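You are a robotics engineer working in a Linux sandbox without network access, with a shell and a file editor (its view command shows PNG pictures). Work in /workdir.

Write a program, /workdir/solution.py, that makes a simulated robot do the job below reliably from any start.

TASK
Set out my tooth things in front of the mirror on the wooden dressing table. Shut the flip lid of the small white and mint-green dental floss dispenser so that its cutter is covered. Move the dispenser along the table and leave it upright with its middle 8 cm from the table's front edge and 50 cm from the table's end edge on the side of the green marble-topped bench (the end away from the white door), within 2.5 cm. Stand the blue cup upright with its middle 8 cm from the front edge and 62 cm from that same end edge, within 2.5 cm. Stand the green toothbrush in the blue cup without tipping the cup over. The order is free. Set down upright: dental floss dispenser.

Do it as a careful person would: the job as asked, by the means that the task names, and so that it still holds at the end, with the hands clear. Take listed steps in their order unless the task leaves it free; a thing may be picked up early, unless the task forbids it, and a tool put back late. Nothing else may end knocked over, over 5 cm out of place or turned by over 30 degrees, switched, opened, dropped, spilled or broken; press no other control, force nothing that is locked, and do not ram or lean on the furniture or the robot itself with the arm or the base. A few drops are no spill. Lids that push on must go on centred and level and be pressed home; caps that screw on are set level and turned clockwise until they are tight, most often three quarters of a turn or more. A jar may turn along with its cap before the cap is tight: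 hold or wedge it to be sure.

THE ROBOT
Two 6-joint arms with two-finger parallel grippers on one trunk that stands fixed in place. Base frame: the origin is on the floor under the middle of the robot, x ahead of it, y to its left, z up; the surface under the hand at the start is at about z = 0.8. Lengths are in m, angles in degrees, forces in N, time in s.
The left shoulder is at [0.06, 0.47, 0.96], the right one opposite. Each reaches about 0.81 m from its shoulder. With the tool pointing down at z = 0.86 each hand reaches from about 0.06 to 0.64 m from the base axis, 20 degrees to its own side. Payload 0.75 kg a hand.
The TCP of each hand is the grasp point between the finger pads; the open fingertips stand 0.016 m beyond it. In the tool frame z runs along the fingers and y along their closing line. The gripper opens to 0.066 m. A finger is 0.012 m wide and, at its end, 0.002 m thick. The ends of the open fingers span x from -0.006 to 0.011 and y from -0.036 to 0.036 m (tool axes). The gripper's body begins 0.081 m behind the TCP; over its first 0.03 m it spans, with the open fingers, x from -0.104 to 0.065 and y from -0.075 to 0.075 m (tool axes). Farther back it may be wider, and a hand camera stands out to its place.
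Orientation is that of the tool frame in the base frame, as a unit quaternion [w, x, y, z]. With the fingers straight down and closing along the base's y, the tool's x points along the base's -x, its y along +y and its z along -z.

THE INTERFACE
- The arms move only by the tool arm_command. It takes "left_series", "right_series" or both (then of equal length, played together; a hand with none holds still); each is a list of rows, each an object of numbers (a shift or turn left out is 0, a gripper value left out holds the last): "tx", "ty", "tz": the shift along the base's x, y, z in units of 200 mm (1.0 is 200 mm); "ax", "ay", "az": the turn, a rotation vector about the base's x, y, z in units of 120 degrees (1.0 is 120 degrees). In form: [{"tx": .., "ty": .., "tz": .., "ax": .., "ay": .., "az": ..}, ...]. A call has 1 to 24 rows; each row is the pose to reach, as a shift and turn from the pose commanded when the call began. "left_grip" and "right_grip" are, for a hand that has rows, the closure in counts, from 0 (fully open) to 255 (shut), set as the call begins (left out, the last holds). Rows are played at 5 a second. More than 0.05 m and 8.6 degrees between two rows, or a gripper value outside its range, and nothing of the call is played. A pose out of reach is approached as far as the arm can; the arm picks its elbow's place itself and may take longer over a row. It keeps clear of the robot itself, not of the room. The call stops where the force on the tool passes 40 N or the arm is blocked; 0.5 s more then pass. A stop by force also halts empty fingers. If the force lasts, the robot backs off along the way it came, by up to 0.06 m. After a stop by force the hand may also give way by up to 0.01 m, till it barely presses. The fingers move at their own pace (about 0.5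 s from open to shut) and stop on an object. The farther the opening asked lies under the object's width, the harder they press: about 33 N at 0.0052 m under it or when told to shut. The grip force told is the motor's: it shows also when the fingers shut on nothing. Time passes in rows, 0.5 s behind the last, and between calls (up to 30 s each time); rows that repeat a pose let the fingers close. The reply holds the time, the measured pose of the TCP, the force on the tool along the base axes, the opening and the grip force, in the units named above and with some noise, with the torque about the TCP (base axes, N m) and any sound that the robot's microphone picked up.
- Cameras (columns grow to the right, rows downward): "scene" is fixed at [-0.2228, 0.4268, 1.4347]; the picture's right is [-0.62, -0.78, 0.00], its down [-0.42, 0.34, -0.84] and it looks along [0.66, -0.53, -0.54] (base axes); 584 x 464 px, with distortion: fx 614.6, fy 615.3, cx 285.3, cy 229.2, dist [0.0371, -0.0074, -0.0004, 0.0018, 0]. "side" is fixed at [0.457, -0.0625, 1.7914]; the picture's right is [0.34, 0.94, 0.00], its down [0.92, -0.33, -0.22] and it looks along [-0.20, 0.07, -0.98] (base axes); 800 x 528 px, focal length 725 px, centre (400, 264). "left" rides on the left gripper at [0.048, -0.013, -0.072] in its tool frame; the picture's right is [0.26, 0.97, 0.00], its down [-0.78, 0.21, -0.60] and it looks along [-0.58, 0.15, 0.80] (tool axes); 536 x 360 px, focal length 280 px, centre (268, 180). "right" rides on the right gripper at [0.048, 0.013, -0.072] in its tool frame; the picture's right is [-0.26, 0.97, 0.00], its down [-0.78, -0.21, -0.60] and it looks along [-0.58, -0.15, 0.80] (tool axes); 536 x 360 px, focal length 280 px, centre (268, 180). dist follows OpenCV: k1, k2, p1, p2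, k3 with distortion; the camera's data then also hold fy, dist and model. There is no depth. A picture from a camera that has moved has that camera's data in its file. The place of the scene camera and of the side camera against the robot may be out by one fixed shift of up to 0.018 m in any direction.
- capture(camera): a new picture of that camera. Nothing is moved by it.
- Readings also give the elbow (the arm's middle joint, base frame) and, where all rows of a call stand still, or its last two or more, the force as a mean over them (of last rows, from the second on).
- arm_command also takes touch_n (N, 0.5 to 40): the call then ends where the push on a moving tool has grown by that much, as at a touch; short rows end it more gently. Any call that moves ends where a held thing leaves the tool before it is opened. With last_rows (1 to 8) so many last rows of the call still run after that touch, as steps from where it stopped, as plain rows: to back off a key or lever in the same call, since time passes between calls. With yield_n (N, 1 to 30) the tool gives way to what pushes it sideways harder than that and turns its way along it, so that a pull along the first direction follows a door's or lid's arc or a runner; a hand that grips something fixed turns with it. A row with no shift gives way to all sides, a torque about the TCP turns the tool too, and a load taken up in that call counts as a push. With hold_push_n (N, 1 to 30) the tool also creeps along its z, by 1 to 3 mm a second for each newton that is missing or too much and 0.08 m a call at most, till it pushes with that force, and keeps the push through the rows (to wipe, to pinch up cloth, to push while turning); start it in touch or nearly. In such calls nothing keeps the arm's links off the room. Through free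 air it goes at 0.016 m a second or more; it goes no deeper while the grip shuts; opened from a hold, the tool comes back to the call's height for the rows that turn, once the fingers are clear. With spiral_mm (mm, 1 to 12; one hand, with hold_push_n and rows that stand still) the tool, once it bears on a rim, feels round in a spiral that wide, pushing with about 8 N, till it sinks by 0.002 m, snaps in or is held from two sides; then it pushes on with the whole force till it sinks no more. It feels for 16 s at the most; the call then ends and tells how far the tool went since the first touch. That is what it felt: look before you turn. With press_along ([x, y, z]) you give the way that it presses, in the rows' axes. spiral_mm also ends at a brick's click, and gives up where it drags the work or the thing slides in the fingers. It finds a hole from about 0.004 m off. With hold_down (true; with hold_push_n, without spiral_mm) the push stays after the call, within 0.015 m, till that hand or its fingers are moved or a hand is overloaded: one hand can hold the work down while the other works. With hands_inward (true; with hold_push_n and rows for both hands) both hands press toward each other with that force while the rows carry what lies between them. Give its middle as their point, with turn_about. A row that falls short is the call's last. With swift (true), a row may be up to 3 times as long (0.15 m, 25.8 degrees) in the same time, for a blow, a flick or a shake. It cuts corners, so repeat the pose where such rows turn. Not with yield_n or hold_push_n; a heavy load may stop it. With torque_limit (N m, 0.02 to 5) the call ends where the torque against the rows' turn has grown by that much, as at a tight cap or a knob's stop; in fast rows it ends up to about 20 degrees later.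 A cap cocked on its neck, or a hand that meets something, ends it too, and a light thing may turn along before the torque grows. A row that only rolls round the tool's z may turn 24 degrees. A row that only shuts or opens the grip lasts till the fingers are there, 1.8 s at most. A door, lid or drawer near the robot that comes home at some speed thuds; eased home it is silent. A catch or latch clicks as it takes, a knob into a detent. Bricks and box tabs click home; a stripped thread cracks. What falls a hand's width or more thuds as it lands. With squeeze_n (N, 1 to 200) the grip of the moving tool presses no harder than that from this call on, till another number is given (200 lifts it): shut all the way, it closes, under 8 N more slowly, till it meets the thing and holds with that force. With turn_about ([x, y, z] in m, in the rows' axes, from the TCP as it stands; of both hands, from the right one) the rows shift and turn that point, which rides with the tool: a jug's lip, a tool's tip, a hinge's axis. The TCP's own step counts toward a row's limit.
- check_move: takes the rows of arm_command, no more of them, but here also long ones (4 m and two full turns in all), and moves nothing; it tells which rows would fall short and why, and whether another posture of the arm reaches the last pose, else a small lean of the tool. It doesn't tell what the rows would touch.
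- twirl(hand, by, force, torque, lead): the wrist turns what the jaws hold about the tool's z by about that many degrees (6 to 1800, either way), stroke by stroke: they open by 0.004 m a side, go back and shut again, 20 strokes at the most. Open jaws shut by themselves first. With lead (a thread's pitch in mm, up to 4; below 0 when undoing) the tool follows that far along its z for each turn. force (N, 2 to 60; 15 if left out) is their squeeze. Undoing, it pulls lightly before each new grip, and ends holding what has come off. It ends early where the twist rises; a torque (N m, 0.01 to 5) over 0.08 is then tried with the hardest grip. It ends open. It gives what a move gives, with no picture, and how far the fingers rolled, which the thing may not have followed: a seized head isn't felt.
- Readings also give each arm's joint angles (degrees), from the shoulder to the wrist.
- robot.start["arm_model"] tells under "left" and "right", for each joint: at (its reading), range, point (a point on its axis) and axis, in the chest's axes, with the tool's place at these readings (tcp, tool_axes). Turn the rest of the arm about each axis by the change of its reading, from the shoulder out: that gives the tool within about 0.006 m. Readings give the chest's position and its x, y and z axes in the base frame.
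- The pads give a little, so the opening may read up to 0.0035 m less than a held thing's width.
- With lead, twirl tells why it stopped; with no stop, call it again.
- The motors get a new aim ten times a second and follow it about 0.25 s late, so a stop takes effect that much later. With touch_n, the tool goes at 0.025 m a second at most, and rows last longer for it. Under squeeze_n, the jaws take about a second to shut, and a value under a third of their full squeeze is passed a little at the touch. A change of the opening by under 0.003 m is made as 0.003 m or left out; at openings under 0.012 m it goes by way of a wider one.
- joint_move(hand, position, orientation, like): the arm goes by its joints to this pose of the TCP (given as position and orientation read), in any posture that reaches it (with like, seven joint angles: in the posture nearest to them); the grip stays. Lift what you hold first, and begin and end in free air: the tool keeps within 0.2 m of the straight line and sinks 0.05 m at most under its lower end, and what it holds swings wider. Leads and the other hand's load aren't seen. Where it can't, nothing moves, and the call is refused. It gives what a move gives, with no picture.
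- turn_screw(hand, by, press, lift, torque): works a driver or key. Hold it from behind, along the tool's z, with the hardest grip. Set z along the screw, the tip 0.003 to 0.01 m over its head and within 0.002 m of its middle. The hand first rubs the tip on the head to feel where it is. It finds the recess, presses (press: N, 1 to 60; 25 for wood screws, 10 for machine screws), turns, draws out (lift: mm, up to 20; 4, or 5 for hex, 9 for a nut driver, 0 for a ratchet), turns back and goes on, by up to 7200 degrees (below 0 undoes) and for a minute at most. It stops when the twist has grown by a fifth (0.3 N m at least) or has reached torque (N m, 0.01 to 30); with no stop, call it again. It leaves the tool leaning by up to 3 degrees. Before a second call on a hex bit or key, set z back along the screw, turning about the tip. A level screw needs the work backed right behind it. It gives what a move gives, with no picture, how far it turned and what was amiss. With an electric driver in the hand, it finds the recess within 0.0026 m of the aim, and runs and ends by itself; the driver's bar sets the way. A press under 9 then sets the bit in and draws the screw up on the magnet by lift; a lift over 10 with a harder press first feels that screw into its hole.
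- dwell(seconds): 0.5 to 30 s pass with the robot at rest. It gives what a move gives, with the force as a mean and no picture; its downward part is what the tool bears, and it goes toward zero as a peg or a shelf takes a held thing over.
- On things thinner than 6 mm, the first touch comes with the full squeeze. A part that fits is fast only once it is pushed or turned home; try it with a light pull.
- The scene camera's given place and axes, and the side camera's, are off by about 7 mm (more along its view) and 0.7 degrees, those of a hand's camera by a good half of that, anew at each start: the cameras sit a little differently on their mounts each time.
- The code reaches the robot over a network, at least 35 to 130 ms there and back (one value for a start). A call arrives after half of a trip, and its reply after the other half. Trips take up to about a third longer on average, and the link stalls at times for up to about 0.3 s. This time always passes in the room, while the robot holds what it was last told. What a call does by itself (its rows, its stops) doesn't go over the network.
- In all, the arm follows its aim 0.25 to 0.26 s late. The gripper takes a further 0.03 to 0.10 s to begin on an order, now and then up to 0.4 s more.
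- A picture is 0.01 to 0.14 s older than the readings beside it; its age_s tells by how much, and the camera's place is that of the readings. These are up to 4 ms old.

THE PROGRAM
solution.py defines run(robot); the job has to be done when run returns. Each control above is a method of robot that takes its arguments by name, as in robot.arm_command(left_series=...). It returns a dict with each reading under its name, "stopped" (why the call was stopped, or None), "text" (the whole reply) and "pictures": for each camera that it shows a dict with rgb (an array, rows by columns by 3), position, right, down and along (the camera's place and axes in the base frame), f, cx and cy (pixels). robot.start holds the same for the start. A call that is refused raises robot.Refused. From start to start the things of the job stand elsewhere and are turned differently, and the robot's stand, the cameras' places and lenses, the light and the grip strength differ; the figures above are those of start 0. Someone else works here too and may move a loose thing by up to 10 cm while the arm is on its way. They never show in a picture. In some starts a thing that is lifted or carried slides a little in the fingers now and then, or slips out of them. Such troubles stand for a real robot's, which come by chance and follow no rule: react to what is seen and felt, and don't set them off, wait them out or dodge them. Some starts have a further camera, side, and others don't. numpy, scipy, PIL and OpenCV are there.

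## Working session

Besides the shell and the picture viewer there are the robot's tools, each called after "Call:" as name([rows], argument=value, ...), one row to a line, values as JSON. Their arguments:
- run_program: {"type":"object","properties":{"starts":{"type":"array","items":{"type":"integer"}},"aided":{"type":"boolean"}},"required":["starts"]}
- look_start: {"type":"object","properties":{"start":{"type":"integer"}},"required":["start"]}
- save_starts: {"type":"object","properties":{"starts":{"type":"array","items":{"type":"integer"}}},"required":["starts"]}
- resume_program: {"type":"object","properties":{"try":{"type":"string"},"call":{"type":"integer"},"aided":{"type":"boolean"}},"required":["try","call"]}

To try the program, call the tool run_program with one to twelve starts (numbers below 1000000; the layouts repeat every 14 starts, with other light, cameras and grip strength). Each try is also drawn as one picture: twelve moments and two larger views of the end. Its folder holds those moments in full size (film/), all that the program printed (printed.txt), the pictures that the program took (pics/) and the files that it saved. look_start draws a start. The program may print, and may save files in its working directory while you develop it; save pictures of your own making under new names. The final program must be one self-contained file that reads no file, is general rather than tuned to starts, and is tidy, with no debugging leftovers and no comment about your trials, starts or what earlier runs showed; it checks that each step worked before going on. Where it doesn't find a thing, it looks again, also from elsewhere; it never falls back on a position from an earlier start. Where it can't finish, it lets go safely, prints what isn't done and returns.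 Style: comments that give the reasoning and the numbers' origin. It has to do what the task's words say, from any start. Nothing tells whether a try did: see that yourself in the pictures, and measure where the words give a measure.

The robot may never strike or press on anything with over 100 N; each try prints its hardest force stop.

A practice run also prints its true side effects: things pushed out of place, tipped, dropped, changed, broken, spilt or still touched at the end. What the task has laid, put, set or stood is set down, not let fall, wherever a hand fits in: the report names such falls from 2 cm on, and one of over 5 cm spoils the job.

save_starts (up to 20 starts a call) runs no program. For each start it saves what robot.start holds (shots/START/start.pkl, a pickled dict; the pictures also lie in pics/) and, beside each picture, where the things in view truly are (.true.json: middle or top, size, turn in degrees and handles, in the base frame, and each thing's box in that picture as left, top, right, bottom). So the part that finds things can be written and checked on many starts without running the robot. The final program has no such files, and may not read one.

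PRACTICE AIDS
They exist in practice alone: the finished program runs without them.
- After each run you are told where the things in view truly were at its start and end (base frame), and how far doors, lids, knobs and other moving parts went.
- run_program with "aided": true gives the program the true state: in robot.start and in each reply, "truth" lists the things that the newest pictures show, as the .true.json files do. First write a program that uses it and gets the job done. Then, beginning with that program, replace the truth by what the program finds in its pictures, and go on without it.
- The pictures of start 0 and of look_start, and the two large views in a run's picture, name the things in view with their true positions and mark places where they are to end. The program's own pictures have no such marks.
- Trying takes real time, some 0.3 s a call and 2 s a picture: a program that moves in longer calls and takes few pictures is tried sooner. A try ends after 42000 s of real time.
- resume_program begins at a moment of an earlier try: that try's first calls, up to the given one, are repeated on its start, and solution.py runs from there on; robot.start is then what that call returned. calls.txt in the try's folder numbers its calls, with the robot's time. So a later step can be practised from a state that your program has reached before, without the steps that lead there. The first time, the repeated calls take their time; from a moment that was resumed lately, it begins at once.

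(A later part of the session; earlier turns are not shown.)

```bash
cd /workdir; cat src/a_head* src/b_shapes* src/c_arm* src/d_view*
```

```text
"""Set out the tooth things on the dressing table."""
from collections import Counter
from functools import lru_cache, partial

import cv2
import numpy as np
from numpy import radians as rad
from scipy.ndimage import binary_erosion, distance_transform_edt
from scipy.spatial import ConvexHull, cKDTree
from scipy.spatial.transform import Rotation

TABLE = 0.8            # height of the table top, from the robot's description
OPEN = 0.066           # widest opening of the jaws


class Trouble(Exception):
    """A step did not go as planned; the job looks again and decides anew."""


class GiveUp(Exception):
    """The job cannot be finished."""


# ---------------------------------------------------------------- geometry
# Poses are 4 x 4 matrices and angles radians. Most helpers take whole stacks.

def turn(axis, angle):
    angle = np.asarray(angle, float)
    i, j = {'x': (1, 2), 'y': (2, 0), 'z': (0, 1)}[axis]
    pose = np.tile(np.eye(4), angle.shape + (1, 1))
    pose[..., i, i] = pose[..., j, j] = np.cos(angle)
    pose[..., j, i] = np.sin(angle)
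    pose[..., i, j] = -np.sin(angle)
    return pose


def shift(x=0.0, y=0.0, z=0.0):
    by = np.stack(np.broadcast_arrays(x, y, z), -1)
    pose = np.tile(np.eye(4), by.shape[:-1] + (1, 1))
    pose[..., :3, 3] = by
    return pose


def nudge(six):
    """The pose given by a shift and a rotation vector."""
    pose = shift(*six[:3])
    pose[:3, :3] = cv2.Rodrigues(np.array(six[3:6], float))[0]
    return pose


def moved(pose, points):
    return np.asarray(points) @ np.swapaxes(pose[..., :3, :3], -1, -2) + pose[..., None, :3, 3]


def between(a, b):
    """Shift and rotation vector, in the base's axes, that lead from pose a to pose b."""
    return b[:3, 3] - a[:3, 3], Rotation.from_matrix(b[:3, :3] @ a[:3, :3].T).as_rotvec()


def straight(a, b, count):
    """Evenly spaced poses on the straight way from a (left out) to b."""
    by, about = between(a, b)
    share = np.arange(1, count + 1)[:, None] / count
    poses = shift(*(a[:3, 3] + share * by).T)
    poses[:, :3, :3] = Rotation.from_rotvec(share * about).as_matrix() @ a[:3, :3]
    return poses


def leaning(heading, tilt, roll=0.0):
    """A tool whose fingers lean from straight down towards the heading."""
    return turn('z', heading) @ turn('y', np.pi - np.asarray(tilt)) @ turn('z', roll)


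def grid(*axes):
    return [a.ravel() for a in np.meshgrid(*axes, indexing='ij')]


def box(x, y, z):
    return np.stack(grid(x, y, z), -1)


def skin(shapes, step):
    """Points about a step apart all over some convex shapes."""
    points = []
    for corners in shapes:
        a, b = grid(*[np.linspace(0, 1, int(norm(np.ptp(corners, axis=0)) / step) + 2)] * 2)
        points.append((np.c_[a, b * (1 - a), (1 - b) * (1 - a)] @ corners[ConvexHull(corners).simplices]).reshape(-1, 3))
    points = np.vstack(points)
    return points[np.unique(np.round(points / step) @ (1, 1e3, 1e6), return_index=True)[1]]


def wrapped(angle):
    return (angle + np.pi) % (2 * np.pi) - np.pi


def ramp(value, low, high):
    return np.clip((value - low) / (high - low), 0, 1)


inv, norm = np.linalg.inv, np.linalg.norm


# ---------------------------------------------------------------- the things
# Each thing is a few convex parts, with sizes measured in close pictures.

def rounded_box(size, radius):
    u, v = grid(*[np.linspace(0, np.pi / 2, 4)] * 2)
    corner = np.unique(np.c_[np.cos(u) * np.cos(v), np.sin(u) * np.cos(v), np.sin(v)].round(6), axis=0)
    signs = box(*[(-1, 1)] * 3)
    return ((np.array(size) / 2 + radius * (corner - 1)) * signs[:, None]).reshape(-1, 3)


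def rings(profile, count):
    a = np.arange(count) * 2 * np.pi / count
    return np.vstack([np.c_[r * np.cos(a), r * np.sin(a), np.full(count, z)] for z, r in profile])


# The cup, about the middle of its foot.
CUP_HEIGHT, CUP_FOOT, CUP_RIM = 0.085, 0.0285, 0.035
CUP = rings([(0, CUP_FOOT), (CUP_HEIGHT, CUP_RIM)], 32)

# The dispenser, about the middle of its body: x along the hinge, which is at the back (+y).
BODY_SIZE = np.array([0.040, 0.016, 0.036])
BODY = rounded_box(BODY_SIZE, 0.006)
HINGE = shift(0, 0.008, 0.018)
LID = rounded_box((0.040, 0.017, 0.012), 0.0048) + (0, -0.008, 0.006)

# The toothbrush, about the middle of its axis: x towards the head, z along the bristles.
BRUSH_HALF, BRUSH_AXIS = 0.093, 0.0054
HANDLE = moved(turn('y', np.pi / 2), rings([(-0.093, 0.0034), (-0.049, 0.0058), (0, 0.0045), (0.0345, 0.0029)], 12))
NECK = moved(turn('y', np.pi / 2), rings([(0.0345, 0.0029), (0.065, 0.0029)], 12))
HEAD = rounded_box((0.028, 0.011, 0.014), 0.002) + (0.079, 0, 0.0036)


def parts(name, bend=0.0):
    """(points, colour) of each part; bend is the lid's opening or the brush's roll."""
    if name == 'cup':
        return [(CUP, 'blue')]
    if name == 'dispenser':
        return [(BODY, 'white'), (moved(HINGE @ turn('x', -bend), LID), 'lid')]
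    return [(HANDLE, 'green'), (NECK, 'green'), (moved(turn('x', bend), HEAD), 'any')]


def resting(name, place):
    """The pose of a thing on the table at place = (x, y, yaw, bend, tip); tip is 0 unless it fell over."""
    x, y, yaw, bend, tip = place
    lean = turn('x', tip)
    low = -BRUSH_AXIS if name == 'brush' else np.vstack(clouds(name, lean, bend))[:, 2].min()
    return shift(x, y, TABLE - low) @ turn('z', yaw * (name != 'cup' or abs(tip) > 0.1)) @ lean


def upright(name, x, y, yaw):
    return shift(x, y) @ turn('z', yaw) @ resting(name, np.zeros(5))


def leaning_in_cup(around, x, y, reach):
    """The brush in the cup's frame: its tail at (x, y) on the bottom, which is 7 mm thick,
    and its handle passing the rim at "reach" from the axis; all turned by "around"."""
    lean = np.arctan2(np.hypot(reach - x, y), CUP_HEIGHT - 0.007)
    return (turn('z', around) @ shift(x, y, 0.007) @ turn('z', np.arctan2(-y, reach - x))
            @ turn('y', lean - np.pi / 2) @ shift(BRUSH_HALF))


def clouds(name, pose, bend):
    return [moved(pose, points) for points, _ in parts(name, bend)]


# ---------------------------------------------------------------- the arms

# The hand camera sees the fingers' edges and must not take them for a thing's.
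# Their shape is that of the description, with the taper measured in pictures.
FINGER_EDGES = np.array([(0.0157, 0.0144, -0.0182), (0.0082, 0.0004, 0.0168),
                         (-0.0018, 0.0, 0.0158), (-0.0138, 0.0032, -0.0192)])
FINGER = np.array([(0.0085, 0, 0.017), (-0.002, 0, 0.016), (0.0085, 0.002, 0.016), (0.0235, 0.029, -0.053),
                   (0.0235, 0.006, -0.053), (-0.026, 0.006, -0.053), (-0.026, 0.029, -0.053)])
KNUCKLE = np.array([(x, y, z) for x, z in ((0.022, -0.04), (0.029, -0.047), (0.031, -0.056), (0, -0.056))
                    for y in (0.005, 0.029)])
# Behind them: the rail, the camera, the motor block, its stalk and the wrist.
PALM = [box((-0.022, 0.022), (-0.075, 0.075), (-0.105, -0.066)), box((0.044, 0.065), (-0.025, 0.025), (-0.09, -0.068)),
        box((-0.104, -0.057), (-0.025, 0.025), (-0.128, -0.095)), box((-0.06, -0.02), (-0.015, 0.015), (-0.135, -0.1)),
        box((-0.03, 0.03), (-0.03, 0.03), (-0.22, -0.11))]
TIP = shift(0.003, 0, 0.016)        # the middle of the fingertips
CLEAR_SIGHT = np.array([-0.3, 0, 0.954])        # the way that the camera sees out between them


def both_fingers(points, gap):
    return [(points + (0, gap / 2, 0)) * (1, side, 1) for side in (-1, 1)]


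def hand_shapes(gap):
    return PALM + both_fingers(FINGER, gap) + both_fingers(KNUCKLE, gap)


class Arm:
    """Kinematics and motion of one arm.

    The joints read a few degrees wrong, by offsets that stay the same through a
    job. The survey estimates them; poses and angles here are the true ones.
    """

    # Friction holds each joint back from its aim by at least this much, as
    # measured by moving it to and fro. It is added ahead, in the joint's direction.
    SLACK = rad([0.15, 0.9, 0.3, 0.0, 0.05, 0.0])
    # Within the joints' ranges, and well off the stretched elbow and the straight wrist.
    LOW, HIGH = rad([-150, -25, 20, -150, 14, -165]), rad([150, 76, 150, 150, 118, 165])

    def __init__(self, link, name):
        self.link, self.name = link, name
        start = link.reading
        model = start['arm_model'][name]
        joints = np.array([model['point'][1], model['point'][3], model['point'][5], model['tcp']])
        self.shoulder = start['chest position'] + joints[0]
        self.lengths = norm(np.diff(joints, axis=0), axis=1)
        self.side = np.sign(self.shoulder[1])
        self.offsets, self.slack = np.zeros(6), np.zeros(6)

    def forward(self, q):
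        q = np.moveaxis(q, -1, 0)
        upper, fore, hand = self.lengths
        return (shift(*self.shoulder) @ turn('z', q[0]) @ turn('y', q[1]) @ shift(z=upper) @ turn('y', q[2])
                @ shift(z=fore) @ turn('z', q[3]) @ turn('y', q[4]) @ turn('z', q[5]) @ shift(z=hand))

    def inverse(self, pose, least_bend=0.0):
        """Joint angles with the elbow up; for a pose out of reach, the elbow keeps its least bend."""
        upper, fore, hand = self.lengths
        x, y, z = np.moveaxis(pose[..., :3, 3] - hand * pose[..., :3, 2] - self.shoulder, -1, 0)
        elbow = np.arccos(np.clip((x * x + y * y + z * z - upper ** 2 - fore ** 2) / (2 * upper * fore), -1, np.cos(least_bend)))
        waist = np.arctan2(y, x)
        lift = np.arctan2(np.hypot(x, y), z) - np.arctan2(fore * np.sin(elbow), upper + fore * np.cos(elbow))
        w = turn('y', -lift - elbow) @ turn('z', -waist) @ pose
        return np.stack([waist, lift, elbow, np.arctan2(w[..., 1, 2], w[..., 0, 2]),
                         np.arccos(np.clip(w[..., 2, 2], -1, 1)), np.arctan2(w[..., 2, 1], -w[..., 2, 0])], -1)

    def leeway(self, q):
        """The least angle by which a joint stays within its bounds."""
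        return np.minimum(q - self.LOW, self.HIGH - q).min(-1)

    def read(self, what):
        return np.array(self.link.reading[f'{self.name}_{what}'])

    def read_pose(self):
        pose = shift(*self.read('position'))
        pose[:3, :3] = Rotation.from_quat(np.roll(self.read('orientation'), -1)).as_matrix()
        return pose

    @property
    def q(self):
        return self.inverse(self.read_pose()) + self.offsets

    @property
    def pose(self):
        return self.forward(self.q)

    @property
    def gap(self):
        return float(self.read('finger_gap'))

    def send(self, aims, **options):
        """Command joint aims, the first of which is the present one. The rows count from it."""
        poses = self.forward(np.array(aims) - self.offsets)
        for first in range(0, len(poses) - 1, 24):
            steps = [between(poses[first], pose) for pose in poses[first + 1:first + 25]]
            rows = [dict(zip(('tx', 'ty', 'tz', 'ax', 'ay', 'az'), np.r_[by / 0.2, about / rad(120)].tolist()))
                    for by, about in steps]
            stopped = self.link.call('arm_command', **{self.name + '_series': rows}, **options)['stopped']
            if stopped:
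                self.slack = np.zeros(6)
                raise Trouble(f'the {self.name} arm was stopped: {stopped}')

    def play(self, path):
        """Follow a list of joint angles. Each call starts from the readings, so errors don't add up."""
        path = list(path)
        while path:
            last = self.q
            aims = [last + self.slack]
            while path and len(aims) < 22:
                q = path.pop(0)
                ahead = np.where(abs(q - last) > rad(0.06), np.sign(q - last) * self.SLACK, self.slack)
                pending = [q + ahead] + [last + ahead] * int(abs(ahead - self.slack).max() > rad(0.5))
                while pending:              # halve each step until it fits into a row
                    by, about = between(self.forward(aims[-1]), self.forward(pending[-1]))
                    if norm(by) > 0.045 or max(norm(about), abs(pending[-1] - aims[-1]).max()) > rad(8.3):
                        pending.append((aims[-1] + pending[-1]) / 2)
                    else:
                        aims.append(pending.pop())
                last, self.slack = q, ahead
            self.send(aims)

    def line(self, pose, within=0.001, tries=4):
        """Go straight to a pose, and again while friction leaves the tool short of it."""
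        for attempt in range(tries):
            before = self.pose
            by, about = between(before, pose)
            count = int(max(norm(by) / 0.02, norm(about) / rad(6))) + 1
            self.play(self.inverse(straight(before, pose, count), self.LOW[2]))
            by, about = between(self.pose, pose)
            if norm(by) < within and norm(about) < within * 15:
                break
            if attempt and norm(by) > 0.004 and norm(between(before, self.pose)[0]) < 0.001:
                self.slack = self.slack + attempt * (self.inverse(pose) - self.q)     # it bears on something
                break

    def relax(self):
        """Take the joints' lead back, or the hand would creep on by some millimetres."""
        lead, self.slack = self.slack, np.zeros(6)
        if lead.any():
            self.send(np.linspace(self.q + lead, self.q, int(abs(lead).max() / rad(1.5)) + 2))

    def jaws(self, gap, squeeze=200):
        if abs(gap - self.gap) > 0.003:
            self.relax()
            self.send([self.q] * 2, squeeze_n=squeeze, **{self.name + '_grip': round(255 * (1 - gap / OPEN))})


class Link:
    """The robot, with its newest readings."""

    def __init__(self, robot):
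        self.robot, self.reading, self.heard = robot, dict(robot.start), ''

    def call(self, control, **arguments):
        try:
            reply = getattr(self.robot, control)(**arguments)
        except self.robot.Refused as refusal:
            raise Trouble(f'a call was refused: {refusal}')
        self.reading.update(reply)
        self.heard += str(reply.get('heard') or '')
        return reply


# ---------------------------------------------------------------- pictures

def sample(image, pixels):
    pixels = np.atleast_2d(pixels).astype(np.float32)
    flat = pixels.reshape(-1, pixels.shape[-2], 2)
    values = cv2.remap(image, flat[..., 0], flat[..., 1], cv2.INTER_LINEAR, borderMode=cv2.BORDER_CONSTANT)
    return values.reshape(pixels.shape[:-1] + image.shape[2:])


def camera_pose(picture):
    pose = shift(*picture['position'])
    axes = np.array([picture['right'], picture['down'], picture['along']]).T
    pose[:3, :3] = Rotation.from_matrix(axes).as_matrix()
    return pose


class View:
    """A picture, with how well each pixel fits each colour of the job."""

    def __init__(self, picture):
        self.rgb, self.focal = picture['rgb'], picture['f']
        self.middle = np.array([picture['cx'], picture['cy']]) - 0.5
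        self.pose = camera_pose(picture)
        self.seen = np.ones(self.rgb.shape[:2], np.float32)
        self.smooth = cv2.GaussianBlur(self.rgb.astype(np.float32), (0, 0), 0.8)

    def read_colours(self, things):
        """Colour ratios are taken against those of the table's wood, which cancels the
        light and the camera's cast. "Pale" runs from wood (0) to white (1), "tint"
        from there towards green; the bounds come from the things' clusters."""
        r, g, b = cv2.split(np.log(self.smooth + 6))
        ratios = np.dstack([r - g, b - g, g])
        rows, columns = np.nonzero(self.seen * ~self.cover(things, 8))
        x, y, _ = self.on_level(np.c_[columns, rows], TABLE).T
        top = (abs(x - 0.42) < 0.11) & (abs(y - 0.05) < 0.5)        # within the robot's reach, this is table
        ratios_seen = ratios[rows, columns]
        usual = np.median(ratios_seen[top] if top.sum() > 2000 else ratios.reshape(-1, 3), axis=0)
        red, blue, self.light = cv2.split(ratios - usual)
        pale, tint = (0.79 * blue - 0.61 * red) / 0.46, -0.79 * red - 0.61 * blue
        self.colour = {
            'any': np.clip(np.maximum(pale, abs(tint) / 0.4), 0, 1),
            'white': ramp(pale, 0.3, 0.55) * ramp(abs(tint), 0.13, 0.06) * ramp(self.light, -0.6, -0.2),
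            'blue': ramp(pale, 0.6, 0.9) * ramp(tint, 0.02, 0.07) * ramp(tint, 0.38, 0.28),
            'mint': ramp(pale, 0.6, 0.9) * ramp(tint, 0.04, 0.14) * ramp(tint, 0.55, 0.45) * ramp(self.light, -0.3, 0.1),
            'green': ramp(tint, 0.2, 0.4) * ramp(pale, 1.5, 1.2)}
        self.colour['lid'] = np.maximum(self.colour['mint'], ramp(self.smooth[..., 1], 235, 250))    # may be burnt out
        self.colour['not wood'] = ramp(self.colour['any'], 0.25, 0.5)        # a sheen on the table makes white read low
        self.colour['bright'] = self.colour['any'] * ramp(self.light, -0.8, -0.4)

    def project(self, points):
        local = (points - self.pose[:3, 3]) @ self.pose[:3, :3]
        return self.focal * local[..., :2] / np.maximum(local[..., 2:], 0.004) + self.middle

    def on_level(self, pixels, height):
        rays = np.insert((pixels - self.middle) / self.focal, 2, 1, axis=-1) @ self.pose[:3, :3].T
        return self.pose[:3, 3] + rays * (height - self.pose[2, 3]) / np.minimum(rays[..., 2:], -1e-3)

    def cover(self, shapes, margin):
        """The pixels that these convex shapes cover."""
        mask = np.zeros(self.seen.shape, np.uint8)
        for points in shapes:
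            if ((points - self.pose[:3, 3]) @ self.pose[:3, 2]).max() > 0.004:
                fill(mask, self.project(points), 1)
        return cv2.dilate(mask, np.ones((2 * margin + 1,) * 2, np.uint8)) > 0

    def hide(self, shapes, margin):
        self.seen[self.cover(shapes, margin)] = 0

    def along(self, colour, points, slack):
        """The shares of some points that are in view, and that have this colour within so many pixels."""
        pixels = self.project(points)
        seen = sample(self.seen, pixels)
        coloured = sample(cv2.dilate(self.colour[colour] * self.seen, np.ones((2 * slack + 1,) * 2, np.uint8)), pixels)
        return seen.mean(-1), (seen * coloured).mean(-1)

    def steps(self, insides, part, pixels, normals, reach):
        """How far along each normal an edge lies, and whether there is one.
        insides[part] lists the maps of which one should fall off at that part's edge."""
        t = np.arange(-reach - 3, reach + 3.1, 0.5)
        lines = pixels[:, None] + normals[:, None] * t[:, None]
        row, kernel = np.arange(len(pixels)), np.r_[np.ones(6), 0, -np.ones(6)][None] / 6
        fall = np.max([[cv2.filter2D(sample(inside, lines), -1, kernel) for inside in maps] for maps in insides], axis=1)[part, row]
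        free = cv2.blur(sample(self.seen, lines), (13, 1)) > 0.99
        best = (free * fall * (1 - 0.3 * abs(t) / reach))[:, 6:-6].argmax(1) + 6
        found = (fall[row, best] > 0.3) & (best > 6) & (best < len(t) - 7) & free[row, best - 1] & free[row, best + 1]
        # The colour maps saturate, so the exact place is taken from the picture's own gradient.
        weight = (np.gradient(sample(self.smooth, lines), axis=1) ** 2).sum(2)
        weight = weight * np.exp(-((t - t[best, None]) / 2) ** 2) + 1e-9
        return (weight * t).sum(1) / weight.sum(1), found

    def outline(self, shapes):
        """Points on the outer outline of convex shapes, as blends of their
        corners (two indices and a share), with the outward normals, pixels and shapes' numbers."""
        hulls, found, first = [], [], 0
        for points in shapes:
            u = self.project(points)
            hull = cv2.convexHull(u.astype(np.float32), returnPoints=False)[:, 0]
            edges = u[np.roll(hull, -1)] - u[hull]
            lengths = norm(edges, axis=1) + 1e-9
            normals = edges[:, ::-1] * (1, -1) / lengths[:, None]
            ends, count = np.cumsum(lengths), int(np.clip(lengths.sum() / 3, 16, 110))
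            along = (np.arange(count) + 0.5) * ends[-1] / count
            k = np.searchsorted(ends, along)
            share = (1 - (ends[k] - along) / lengths[k])[:, None]
            found.append([first + hull[k], first + np.roll(hull, -1)[k], share, normals[k],
                          u[hull[k]] + share * edges[k], np.full(count, len(found))])
            hulls.append((normals, (normals * u[hull]).sum(1)))
            first += len(points)
        for i, entry in enumerate(found):
            outside = np.ones(len(entry[0]), bool)
            for normals, limits in hulls[:i] + hulls[i + 1:]:
                outside &= ((entry[4] + 2 * entry[3]) @ normals.T - limits).max(1) > 0
            found[i] = [column[outside] for column in entry]
        return [np.concatenate(column) for column in zip(*found)]

    def match(self, shapes, colours, reach):
        """Slide a drawing of the shapes over the picture. Returns the best
        score (1: each part has its colour, and nothing round it has) and its shift in pixels."""
        pixels = [self.project(points) for points in shapes]
        low = np.floor(np.vstack(pixels).min(0)).astype(int) - 6
        size = np.ceil(np.vstack(pixels).max(0)).astype(int) + 7 - low
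        if size.max() > 700:
            return -1.0, np.zeros(2)
        labels = np.zeros(size[::-1], np.uint8)
        for i in np.argsort([-norm(points.mean(0) - self.pose[:3, 3]) for points in shapes]):
            fill(labels, pixels[i] - low, int(i) + 1)
        near = cv2.dilate(labels, np.ones((3, 3), np.uint8)) > 0
        move = np.float32([[1, 0, reach - low[0]], [0, 1, reach - low[1]]])
        score, total = 0, 1e-6
        for i, colour in enumerate(colours):
            inside = np.uint8(labels == i + 1)
            ring = cv2.dilate(inside, np.ones((11, 11), np.uint8)) * ~near
            pattern = np.float32(inside / max(inside.sum(), 1) - ring / max(ring.sum(), 1))
            window = cv2.warpAffine((self.colour[colour] - 0.5) * self.seen, move, tuple((size + 2 * reach).tolist()))
            score += np.sqrt(inside.sum()) * cv2.matchTemplate(window, pattern, cv2.TM_CCORR)
            total += np.sqrt(inside.sum())
        _, best, _, at = cv2.minMaxLoc(score / total)
        return best, np.array(at) - reach


def fill(image, pixels, value):
    hull = cv2.convexHull(np.round(np.clip(pixels, -9e3, 9e3) * 8).astype(np.int32))
    cv2.fillConvexPoly(image, hull, value, shift=3)


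def refine(misses, x, mean, covariance, active, scale, noise):
    """One robust least-squares step under a Gaussian prior; misses(x) is in pixels."""
    miss = misses(x)
    slopes = np.zeros((len(miss), len(x)))
    for i in active:
        slopes[:, i] = (misses(x + 1e-6 * (np.arange(len(x)) == i)) - miss) * 1e6
    prior, step = inv(covariance), np.zeros(len(x))
    for _ in range(6):
        weight = 1 / (1 + ((miss + slopes @ step) / scale) ** 2) / noise ** 2
        information = prior + slopes.T @ (slopes * weight[:, None])
        step = -np.linalg.solve(information, slopes.T @ (weight * miss) + prior @ (x - mean))
    return x + step, inv(information), miss + slopes @ step


def fit_outline(view, colours, whole, model, x, mean, covariance, active, reaches=(9, 6, 4, 3, 3)):
    """Fit the outline of model(x), a list of convex shapes, to the picture.
    Returns x, its covariance, and the shares of the outline in view and matched."""
    for reach in reaches:
        a, b, share, normals, pixels, part = view.outline(model(x))
        offsets, found = view.steps([(view.colour[whole], view.colour[own]) for own in colours], part, pixels, normals, reach)
        targets = (pixels * normals).sum(1) + offsets

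        def misses(x):
            u = view.project(np.vstack(model(x)))
            return (((u[a] * (1 - share) + u[b] * share) * normals).sum(1) - targets)[found]

        # Neighbouring points err together, so each counts as if it were 3 px off.
        x, spread, miss = refine(misses, x, mean, covariance, active, max(reach / 4, 0.7), 3.0)
    in_view = (sample(view.seen, pixels + 4 * normals) * sample(view.seen, pixels - 4 * normals) > 0.99).sum()
    return x, spread, in_view / len(pixels), (abs(miss) < 1.5).sum() / max(in_view, 1)


def true_mount(picture, mount, gap):
    """Where a hand camera really sits in the tool frame, told by the fingers' edges in its picture."""
    view = View(picture)
    dark = np.clip(1.6 - 1.3 * view.smooth[..., 1] / np.percentile(view.smooth[..., 1], 65), 0, 1)
    share = np.linspace(0.1, 0.9, 16)[:, None, None]
    corners = both_fingers(FINGER_EDGES, gap)
    points = np.vstack([(c[:-1] * (1 - share) + c[1:] * share).reshape(-1, 3) for c in corners])
    along = np.vstack([np.tile(-side * np.diff(c, axis=0), (16, 1)) for side, c in zip((-1, 1), corners)])

    def project(x, points):
        view.pose = mount @ nudge(x)
        return view.project(points)

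    x, covariance = np.zeros(6), np.diag([0.004] * 3 + [rad(0.4)] * 3) ** 2    # the stated mounting errors
    for reach in (30, 16, 8, 4, 3):
        pixels = project(x, points)
        normals = (project(x, points + 0.01 * along) - pixels)[:, ::-1] * (1, -1)
        normals /= norm(normals, axis=1)[:, None]
        offsets, found = view.steps([[dark]], 0, pixels, normals, reach)
        x = refine(lambda x: (((project(x, points) - pixels) * normals).sum(1) - offsets)[found],
                   x, np.zeros(6), covariance, range(6), max(reach / 5, 0.5), 1.0)[0]
    return mount @ nudge(x)
```

```bash
cd /workdir; cat src/e_world* src/f_table* 
```

```text
# ---------------------------------------------------------------- what is known

class World:
    """A Kalman filter over the arms' joint offsets and the things' places.

    Seeing the same things from several postures tells the offsets. Each sighting
    is first fitted as a new thing, and merged with the known one only if the two
    agree, so that a thing that was moved is simply found at its new place.
    """

    SLOT = {'left': np.arange(0, 6), 'right': np.arange(6, 12), 'shake': np.arange(12, 18),
            'sighting': np.arange(18, 23), 'cup': np.arange(23, 28), 'dispenser': np.arange(28, 33),
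            'brush': np.arange(33, 38)}
    OFFSETS = rad([1.2, 1.2, 1.2, 2.5, 2.5, 1.5])       # give the 2 to 6 degrees stated for the tool
    SHAKE = [0.001] * 3 + [rad(0.25)] * 3               # what the offsets leave unexplained in a picture
    # The colour of the whole thing; the part and colour that give it away; that patch's least size.
    LOOKS = {'cup': ('any', 0, 'blue', 0.02), 'dispenser': ('bright', 1, 'mint', 0.006), 'brush': ('any', 0, 'green', 0.008)}
    # The ways (yaw, bend, tip) in which each may stand or lie.
    RESTS = {'cup': rad(np.vstack([(0, 0, 0), box(range(0, 360, 20), [0], [86])])),
             'dispenser': rad(np.vstack([box(range(0, 360, 20), [110, 55, 0], [0]), box(range(0, 360, 20), [110, 0], [90, -80])])),
             'brush': rad(box(range(0, 360, 5), [0], [0]))}

    def __init__(self, link, arms):
        self.link, self.arms = link, arms
        self.x, self.covariance = np.zeros(38), np.eye(38)
        self.known, self.mounts, self.blinkers = set(), {}, {}
        self.in_cup = None          # the brush's pose in the cup's frame, once it stands there
        for arm in arms:
            self.reset(arm.name, 0, self.OFFSETS)
            picture = link.reading['pictures'][arm.name]
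            told = inv(arm.read_pose()) @ camera_pose(picture)
            self.mounts[arm] = told, true_mount(picture, told, arm.gap)
            view = self.blinkers[arm] = View(picture)       # what the camera has clear in view, with 12 px to spare
            view.pose, view.seen = self.mounts[arm][1], np.pad(view.seen[12:-12, 12:-12], 12)
            view.hide(both_fingers(FINGER, OPEN) + both_fingers(KNUCKLE, OPEN), 12)

    def reset(self, slot, mean, spread):
        i = self.SLOT[slot]
        self.x[i] = mean
        self.covariance[i] = self.covariance[:, i] = 0
        self.covariance[i, i] = np.square(spread)

    def place(self, name):
        return self.x[self.SLOT[name]].copy()

    def pose(self, name):
        if name == 'brush' and self.in_cup is not None:
            return self.pose('cup') @ self.in_cup
        return resting(name, self.place(name))

    def shapes(self, name):
        return clouds(name, self.pose(name), self.place(name)[3])

    def expect(self, name, pose, bend=None):
        """A hand has left the thing upright at about this pose."""
        bend, doubt = (self.place(name)[3], 0.03) if bend is None else (bend, 0.3)
        yaw = np.arctan2(pose[1, 0], pose[0, 0])
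        self.reset(name, np.r_[pose[:2, 3], yaw, bend, 0], [0.005, 0.005, 0.1, doubt, 1e-3])
        self.known.add(name)
        if name == 'cup' and self.in_cup is not None:       # the round cup has no yaw of its own to keep this in
            self.in_cup = turn('z', yaw) @ self.in_cup

    def camera(self, view, x, shake=True):
        tool = view.arm.forward(view.joints + x[self.SLOT[view.arm.name]])
        return tool @ nudge(x[self.SLOT['shake']] * shake) @ self.mounts[view.arm][1]

    def in_sight(self, arm, tools, shapes):
        """The share of these shapes that a hand's camera has in view at each tool pose."""
        view = self.blinkers[arm]
        return np.mean([sample(view.seen, view.project(moved(inv(tools), points))).mean(1) for points in shapes], axis=0)

    def take(self, arm):
        view = View(self.link.call('capture', camera=arm.name)['pictures'][arm.name])
        told, mount = self.mounts[arm]
        view.arm, view.joints = arm, arm.inverse(view.pose @ inv(told))
        view.pose = mount
        view.hide(both_fingers(FINGER, arm.gap) + both_fingers(KNUCKLE, arm.gap), 2)
        self.reset('shake', 0, self.SHAKE)
        view.pose = self.camera(view, self.x)
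        for other in self.arms:
            if other is not arm:
                view.hide([moved(other.pose, points) for points in hand_shapes(other.gap)], 3)
        view.read_colours([points for name in self.known for points in self.shapes(name)])
        return view

    def look(self, arm, held=None):
        """Take a picture and take in what it shows. Its "shows" has the shapes of the things that were made out."""
        view = self.take(arm)
        view.shows, seen = {}, view.seen.copy()
        names = sorted(('cup', 'dispenser'), key=lambda name: norm(self.pose(name)[:2, 3] - view.pose[:2, 3]))
        if held is not None:
            view.hide(held, 6)
        elif self.in_cup is None:
            names.append('brush')
        for name in names:          # each may hide those after it
            if self.sight(view, name):
                view.shows[name] = self.shapes(name)
            elif name in self.known and self.missing(view, name):
                self.known.remove(name)
            view.pose = self.camera(view, self.x)
            if name in self.known:
                view.hide(self.shapes(name), 3)
        view.seen = seen
        return view

    def missing(self, view, name):
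        """Whether the picture shows bare wood where much of the thing should be."""
        seen, coloured = view.along('not wood', skin(self.shapes(name), 0.006), 4)
        return seen > 0.3 and coloured < 0.65 * seen and norm(view.pose[:3, 3] - self.pose(name)[:3, 3]) < 0.45

    def guesses(self, view, name):
        """Places at which the thing would explain a patch of its colour, best first."""
        _, part, colour, least = self.LOOKS[name]
        patches = np.uint8(view.colour[colour] * view.seen > 0.6)
        _, _, stats, middles = cv2.connectedComponentsWithStats(cv2.morphologyEx(patches, cv2.MORPH_OPEN, np.ones((2, 2))))
        found = []
        for i in 1 + np.argsort(-stats[1:, cv2.CC_STAT_AREA])[:4]:
            for rest in self.RESTS[name]:
                middle = clouds(name, resting(name, np.r_[0, 0, rest]), rest[1])[part].mean(0)
                spot = view.on_level(middles[i], middle[2])
                scale = view.focal / norm(spot - view.pose[:3, 3])
                too_far = name in self.known and norm(spot[:2] - self.place(name)[:2]) > 0.2
                if stats[i, cv2.CC_STAT_AREA] < (least * scale) ** 2 or too_far or not (0.2 < spot[0] < 0.62 and abs(spot[1]) < 0.42):
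                    break
                place = np.r_[(spot - middle)[:2], rest]
                score, by = view.match(clouds(name, resting(name, place), rest[1]), [c for _, c in parts(name)],
                                       int(scale * (0.06 if name == 'brush' else 0.025)))
                place[:2] += (view.on_level(middles[i] + by, middle[2]) - spot)[:2]
                found.append((score, place))
        found.sort(key=lambda entry: -entry[0])
        return [place for fallen in (False, True)
                for place in [place for score, place in found if score > 0.2 and (place[4] != 0) == fallen][:3]]

    def sight(self, view, name):
        """Look for a thing in a picture and take in what it shows. Returns whether it was made out."""
        new, slot, whole = self.SLOT['sighting'], self.SLOT[name], self.LOOKS[name][0]
        colours = [colour for _, colour in parts(name)]
        active = np.r_[self.SLOT[view.arm.name], self.SLOT['shake'], new]

        def model(x):
            back = view.pose @ inv(self.camera(view, x))
            return clouds(name, back @ resting(name, x[new]), x[new][3])

        def attempt(expected):
            """A fit's quality (2 at best), and whether it can be believed. A new place takes more to believe."""
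            x, covariance, in_view, matched = fit_outline(view, colours, whole, model, self.x, self.x, self.covariance, active)
            fill_score = view.match(model(x), colours, 0)[0] / max(in_view, 0.2)
            if expected:
                good = fill_score > 0.5 and (in_view > 0.45 and matched > 0.6 or in_view > 0.25 and matched > 0.85)
            else:
                good = fill_score > 0.62 and in_view > 0.7 and matched > 0.72
            self.info.append(np.r_[in_view, matched, fill_score * in_view, x[new]])  #DEV
            # One that shows too little to be believed may still cast doubt on a far poorer one.
            quality = min(fill_score, 1) + matched + 0.15 * expected - 0.1 * (abs(x[new][4]) > 0.1) - 0.2 * (not good)
            return [(quality, good, x, covariance)] if good or in_view > 0.4 else []

        fits = []
        self.info = []  #DEV
        if name in self.known and view.along('any', skin(self.shapes(name), 0.006), 0)[0] > 0.3:
            order = np.arange(len(self.x))      # start from what is known, and stay within a nudge of it
            order[new] = slot
            self.x, self.covariance = self.x[order], self.covariance[np.ix_(order, order)]
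            self.covariance[new, new] += np.square([0.003, 0.003, 0.05, 0.1, 1e-3])
            fits += attempt(True)
        if not fits or fits[0][0] < 1.7:
            for place in self.guesses(view, name):
                self.reset('sighting', place, [0.1, 0.1, 1.0, 0.5, 0.2 if place[4] else 1e-3])
                fits += attempt(False)
        _, good, x, covariance = max(fits, key=lambda fit: fit[0], default=(0, False, None, None))
        if not good:
            return False
        compare = np.zeros((5, len(x)))
        compare[range(5), new], compare[range(5), slot] = 1, -1
        change = compare @ x
        change[2] = wrapped(change[2])
        doubt = compare @ covariance @ compare.T + np.diag([0.0003, 0.0003, rad(0.3), rad(1), rad(0.3)]) ** 2
        if name in self.known and change @ inv(doubt) @ change < 25:        # within five standard deviations
            gain = covariance @ compare.T @ inv(doubt)
            x, covariance = x - gain @ change, covariance - gain @ compare @ covariance
        else:
            order = np.arange(len(x))
            order[slot], order[new] = new, slot
            x, covariance = x[order], covariance[np.ix_(order, order)]
        self.x, self.covariance = x, (covariance + covariance.T) / 2
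        self.known.add(name)
        for arm in self.arms:
            arm.offsets = x[self.SLOT[arm.name]]
        return True

    def find_standing(self, views):
        """Look for the brush's green neck above the cup: at one and the same place in the
        newest view and in another, whose line of sight crosses it at 25 degrees or more."""
        around, x, y = grid(rad(np.arange(0, 360, 4)), np.arange(-0.024, 0.013, 0.006), np.arange(-0.018, 0.019, 0.006))
        poses = leaning_in_cup(around, x, y, CUP_RIM - 0.007)
        neck = moved(self.pose('cup') @ poses, box(np.linspace(0, 0.06, 10), [0], [0]))
        sights = np.array([view.pose[:3, 3] - neck.mean((0, 1)) for view in views])
        sights /= norm(sights, axis=1)[:, None]
        green = np.array([view.along('green', neck, 3)[1] for view in views])
        share = np.minimum(green[-1], green[sights @ sights[-1] < np.cos(rad(25))].max(0, initial=0))
        self.info = share.max()  #DEV
        self.in_cup = poses[share.argmax()] if share.max() > 0.6 and 'cup' in self.known else None
        (self.known.discard if self.in_cup is None else self.known.add)('brush')
        return self.in_cup is not None

    def true_grasp(self, view, tool, grasp):
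        """How the brush really lies in the fingers: it can slide along itself, and swing about their closing line."""
        swing, slide = grid(rad(np.arange(-28, 29, 2)), np.arange(-0.024, 0.025, 0.004))
        grasps = shift(slide) @ grasp @ TIP @ turn('y', swing) @ inv(TIP)
        axis = moved(tool @ inv(grasps), box(np.r_[np.linspace(-0.09, -0.02, 15), -0.1, -0.104], [0], [0]))
        handle, past_tail = view.along('green', axis[:, :15], 1)[1], view.along('green', axis[:, 15:], 0)[1]
        score = handle - 0.3 * past_tail - 0.3 * abs(swing) - 3 * abs(slide)
        best = score.argmax()
        self.info = np.degrees(swing[best]), slide[best] * 1000, handle[best], score[best], score[len(score) // 2]  #DEV
        tail_off = norm(axis[best, 0] - axis[len(axis) // 2, 0])        # up to 1 cm is the two arms' own error
        return grasps[best] if handle[best] > 0.6 and tail_off > 0.01 else grasp


# ---------------------------------------------------------------- the table

def find_edge(views, axis, outward, across, along):
    """The table's edge: of the lines square to this axis, the one with the top's
    wood on its inner side and a change all along it. The robot stands square to the table."""
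    score = np.zeros(len(across))
    for view in views:
        sides = []
        for offset in (-0.004, 0.004):
            points = np.full((len(across), len(along), 3), TABLE)
            points[..., axis], points[..., 1 - axis] = across[:, None] + outward * offset, along
            pixels = view.project(points)
            sides.append([sample(image, pixels) for image in (view.seen, view.colour['any'], view.light)])
        (seen_in, other_in, light_in), (seen_out, other_out, light_out) = sides
        change = np.minimum(abs(light_in - light_out) + abs(other_in - other_out), 0.5) - 0.15
        wood = (other_in < 0.6) & (light_in > -0.45)
        score += (np.where(wood, change, -0.15) * (seen_in * seen_out > 0.99)).sum(1)
    say('edge', across[score.argmax()], score.max())  #DEV
    if score.max() < 12:        # as much as 35 points with the full change
        raise Trouble("the table's edge cannot be made out")
    return across[score.argmax()]


def find_clutter(views, front, end):
    """Points on whatever else stands on the table.

    Wherever a picture shows bare wood, the line of sight was free. What too few
    pictures have cleared in this way counts as taken, from the table upwards.
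    """
    xs, ys = np.arange(front + 0.02, front + 0.36, 0.01), np.arange(-0.5, end - 0.02, 0.01)
    zs = TABLE + np.arange(0.006, 0.1, 0.012)
    cells = box(xs, ys, zs).reshape(len(xs) * len(ys), len(zs), 3)
    votes, free = np.zeros((2,) + cells.shape[:2])
    for view in views:
        bare = cv2.erode(np.float32((view.colour['any'] < 0.55) & (view.light > -0.8)), np.ones((3, 3), np.uint8))
        pixels = view.project(cells)
        seen = sample(view.seen, pixels) > 0.99
        votes += seen
        free += seen * sample(bare, pixels)
    taken = np.logical_and.accumulate(free <= 0.25 * votes, axis=1).reshape(len(xs), len(ys), len(zs))
    return cells.reshape(taken.shape + (3,))[taken & ~binary_erosion(taken)]
```

```bash
cd /workdir; cat src/g_plan*
```

```text
# ---------------------------------------------------------------- planning

def fingertips(at, heading, tilt, roll=0.0):
    """The tool with the middle of its fingertips at the pose "at"; angles in degrees."""
    return at @ leaning(rad(heading), rad(tilt), rad(roll)) @ inv(TIP)


def grasps(name):
    """The ways to hold a thing, as tool poses in its own frame, and a small cost for each."""
    if name == 'dispenser':     # by its narrow sides, which leaves the lid free
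        tilt, roll = grid([-45, -30, -15, 0, 15, 30, 45], [0, 180])
        return fingertips(np.eye(4), 90, tilt, roll) @ shift(z=0.005), abs(tilt) / 450
    if name == 'cup':           # wider than the jaws, so by its wall, 22 mm under the rim
        around, tilt, roll = grid(np.arange(0, 360, 20), [-25, 0, 25], [0, 180])
        wall = shift(CUP_RIM - 0.001, 0, CUP_HEIGHT) @ turn('y', np.arctan2(CUP_RIM - CUP_FOOT, CUP_HEIGHT))
        return fingertips(turn('z', rad(around)) @ wall @ shift(z=-0.022), 90, tilt, roll), abs(tilt) / 150
    # The brush, with the tips at the table: by choice so far up, and leaning so, that the fingers stay out of the cup.
    along, tilt, roll = grid([0.02, -0.04], [-35, -15, 0, 15, 30, 42], [0, 180])
    tips = shift(along, 0, 0.005 * np.sin(rad(abs(tilt))) - BRUSH_AXIS)
    return fingertips(tips, 180, tilt, roll), abs(tilt - 25) / 300 + 0.2 * (along < 0)


OPENING = {'dispenser': 0.060, 'cup': 0.030, 'brush': 0.028}        # 1 cm of play on either side
STAND_OFF = shift(z=-0.06)      # from here the hand camera has the thing close and between the fingers
HOVER = shift(z=CUP_HEIGHT + 0.008)     # lifts the brush's tail from the cup's bottom to 17 mm over its rim

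# The lid is far stiffer than the dispenser is heavy. So one hand holds the body
# from the front while the other's shut fingertips roll the lid over from behind.
# Both lean so far that the motor blocks pass, and no farther, for the cameras' sake.
HOLD = fingertips(np.eye(4), 90, 48) @ shift(z=0.005)
# The fingertips' way round the hinge (back, up), which keeps them on the lid's top near its free edge.
SWEEP = np.array([(0.028, 0.0), (0.017, 0.0), (0.0135, 0.0055), (0.0065, 0.0135), (-0.003, 0.019), (-0.0145, 0.0205)])
PUSH = fingertips(HINGE @ shift(0, *SWEEP.T), -90, 58)

CELL, FIELD_LOW, FIELD_SIZE = 0.003, np.array([-0.135, -0.105, -0.25]), np.array([78, 71, 100])


def field_cells(points):
    return tuple(np.moveaxis(np.clip((points - FIELD_LOW) / CELL + 0.5, 0, FIELD_SIZE - 1).astype(int), -1, 0))


@lru_cache
def hand_field(gap):
    """The distance to the hand, on a grid that reaches 3 cm beyond it in the tool frame."""
    empty = np.ones(FIELD_SIZE, bool)
    empty[field_cells(skin(hand_shapes(gap), CELL / 2))] = False
    return distance_transform_edt(empty) * CELL


class Planner:
    """Rates poses and ways by their "ease": 1 with ample room and joint travel
    to spare, 0 at a touch or at a joint's bound."""

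    AMPLE_ROOM, AMPLE_ANGLE = 0.02, rad(20)
    GOOD = 0.8
    NEAR, DEEP = 0.15, 0.32     # the hands stay off the robot's own foot, and short of the mirror

    def __init__(self, world, front, clutter):
        self.world, self.arms, self.front, self.clutter = world, world.arms, front, clutter
        self.enough = 0.3       # 6 mm, twice what the hand's place is in doubt by
        self.setbacks, self.dice = 0, np.random.default_rng(0)

    def obstacles(self, *without):
        things = [skin(self.world.shapes(name), 0.007) for name in sorted(self.world.known) if name not in without]
        return np.vstack([self.clutter] + things)

    def hand_ease(self, arm, tools, gap, obstacles):
        palm = moved(tools, np.vstack(PALM))
        room = np.minimum.reduce([palm[..., 2] - TABLE, palm[..., 0] - self.NEAR, self.front + self.DEEP - palm[..., 0]])
        ease = np.minimum(arm.leeway(arm.inverse(tools)) / self.AMPLE_ANGLE, room.min(-1) / self.AMPLE_ROOM)
        ease -= moved(tools, np.vstack(both_fingers(FINGER, gap)))[..., 2].min(-1) < TABLE - 0.003
        flat, tools = np.minimum(ease, 1).ravel(), tools.reshape(-1, 4, 4)
        hopeful = np.flatnonzero(flat > 0)
        for some in np.array_split(hopeful, len(hopeful) // 100 + 1) * (len(hopeful) > 0):
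            middles = tools[some, :3, 3] - 0.1 * tools[some, :3, 2]     # all of the hand is within 0.13 m of these
            close = ((obstacles > middles.min(0) - 0.15) & (obstacles < middles.max(0) + 0.15)).all(1)
            distance = hand_field(gap)[field_cells(moved(inv(tools[some]), obstacles[close]))].min(1, initial=1)
            flat[some] = np.minimum(flat[some], distance / self.AMPLE_ROOM)
        return flat.reshape(ease.shape)

    def reach_ease(self, arm, tools, gap, obstacles):
        """As hand_ease, but also for the way in along the fingers."""
        return np.minimum(*(self.hand_ease(arm, at, gap, obstacles) for at in (tools, tools @ STAND_OFF)))

    def thing_ease(self, name, poses, obstacles):
        points = moved(poses, skin(clouds(name, np.eye(4), self.world.place(name)[3]), 0.012))
        distance = cKDTree(obstacles).query(points, distance_upper_bound=self.AMPLE_ROOM)[0]
        return np.minimum(distance.min(-1) / self.AMPLE_ROOM, 1)

    def grasp_ease(self, name, poses, obstacles):
        """Indexed by pose, arm and grasp."""
        tools = poses[:, None] @ grasps(name)[0]
        return np.stack([self.reach_ease(arm, tools, OPENING[name], obstacles) for arm in self.arms], 1)

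    def lid_ease(self, poses, obstacles):
        """For shutting the lid; indexed by the dispenser's pose and the arm that holds it."""
        hold = [self.reach_ease(arm, poses @ HOLD, OPENING['dispenser'], obstacles) for arm in self.arms]
        push = [self.reach_ease(arm, poses[:, None] @ PUSH[[0, -1]], 0.0, obstacles).min(1) for arm in self.arms]
        return np.minimum(hold, push[::-1]).T

    def spots(self, name, yaws):
        """Poses all over the free middle of the table, well in from its edge."""
        poses = upright(name, *grid(self.front + np.arange(0.06, 0.22, 0.03), np.arange(-0.24, 0.28, 0.04), rad(yaws)))
        return poses[moved(poses, np.vstack(clouds(name, np.eye(4), 0)))[..., 0].min(1) > self.front + 0.025]

    def way(self, name, arm, grasp, start, target, obstacles):
        """The easiest low way for a thing between two poses on the table: straight or bowed
        round what stands between, and over it only at need. Returns its ease, cost and poses."""
        by, about = between(start, target)
        height, bow = grid([0.014, 0.028, 0.1], [0, 0.03, -0.03, 0.06, -0.06, 0.1, -0.1])
        count = int(max(norm(by) / 0.02, norm(about) / rad(12), 5)) + 1
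        level = np.concatenate([start[None], straight(start, target, count)])
        aside = bow[:, None] * np.sin(np.linspace(0, np.pi, count + 1)) / max(norm(by), 0.05)
        lowest = moved(level, np.vstack(clouds(name, np.eye(4), self.world.place(name)[3])))[..., 2].min(1)
        poses = shift(-by[1] * aside, by[0] * aside, height[:, None] + TABLE - lowest) @ level
        # At either end the thing may stand close by another, so only the way between counts in full.
        ease = np.minimum.reduce([self.hand_ease(arm, poses @ grasp, OPENING[name], obstacles),
                                  self.thing_ease(name, poses, obstacles),
                                  (poses[..., 0, 3] - min(self.front + 0.04, start[0, 3])) / self.AMPLE_ROOM + 1])[:, 1:-1].min(1)
        cost = np.where(height > 0.05, 0.8, 5 * height) + abs(bow)
        best = np.argmax(np.where(ease > self.enough, np.minimum(ease, self.GOOD) - cost, -9))
        return ease[best], cost[best], poses[best]

    def move(self, name, options, ignoring=(), into_cup=False):
        """The next move that brings a thing towards one of the targets: to it, or to a spot
        from which another grasp or the other hand goes on. options(obstacles) lists the targets
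        and what is wrong with each. Returns (arm, grasp, pose, way) or None.
        The move into the cup goes through the air and has no way along the table."""
        start, (tools, awkward) = self.world.pose(name), grasps(name)
        awkward = awkward + 0.04 * self.setbacks * self.dice.random(len(tools))     # not the same mistake again and again
        here = self.grasp_ease(name, start[None], self.obstacles(name, *ignoring))[0] + 0.1     # it can't be helped
        if name == 'cup' and self.world.in_cup is not None:
            ignoring += ('brush',)
        obstacles = self.obstacles(name, *ignoring)
        targets, drawback = options(obstacles)
        if not len(targets) or here.max() <= self.enough:
            return None

        def rated(ease):
            return np.where(ease > self.enough, np.minimum(ease, self.GOOD), -np.inf)

        def at(poses):
            return rated(np.minimum(self.grasp_ease(name, poses, obstacles), self.thing_ease(name, poses, obstacles)[:, None, None]))

        def search(start, poses, ease, cost, trials, then=lambda i: 0):
            """The best score and move. Finding a way takes time, so only the most promising are tried."""
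            swing = Rotation.from_matrix(poses[:, :3, :3] @ start[:3, :3].T).magnitude()
            cost = cost + 0.4 * norm(poses[:, :3, 3] - start[:3, 3], axis=1) + 0.04 * swing
            score, best, best_score = ease - awkward - cost[:, None, None], None, -np.inf
            for _ in range(trials):
                i, a, g = np.unravel_index(score.argmax(), score.shape)
                if score[i, a, g] <= best_score + 0.08:
                    break
                room, detour, way = 1, 0, None
                if not into_cup or i >= len(targets):
                    room, detour, way = self.way(name, self.arms[a], tools[g], start, poses[i], obstacles)
                total = score[i, a, g] - detour - max(ease[i, a, g] - room, 0)
                if room > self.enough and total > best_score:
                    total += then(i)
                    if total > best_score:
                        best, best_score = (self.arms[a], tools[g], poses[i], way), total
                    else:
                        score[i] = -np.inf
                score[i, a] -= 0.1
                score[i, a, g] = -np.inf
            return best_score, best

        if into_cup:
            there = rated(np.minimum(*(self.grasp_ease(name, poses, obstacles) for poses in (targets, HOVER @ targets))))
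        else:
            there = at(targets)
        spots = self.spots(name, np.arange(0, 360, 180 if name == 'cup' else 30))
        spots = spots[(norm(spots[:, :3, 3] - start[:3, 3], axis=1) > 0.015) | (spots[:, :3, 0] @ start[:3, 0] < 0.95)]
        halfway = at(spots)
        hoped = np.minimum(halfway, (there - drawback[:, None, None]).max(0)).max((1, 2))

        @lru_cache
        def second_leg(i):
            """How much worse than hoped it goes on from a spot."""
            i -= len(targets)
            return 0 if i < 0 else search(spots[i], targets, np.minimum(halfway[i], there), drawback, 6)[0] - hoped[i]

        return search(start, np.concatenate([targets, spots]), np.minimum(rated(here), np.concatenate([there, halfway])),
                      np.r_[drawback, 0.5 + self.GOOD - hoped], 40, second_leg)[1]
```

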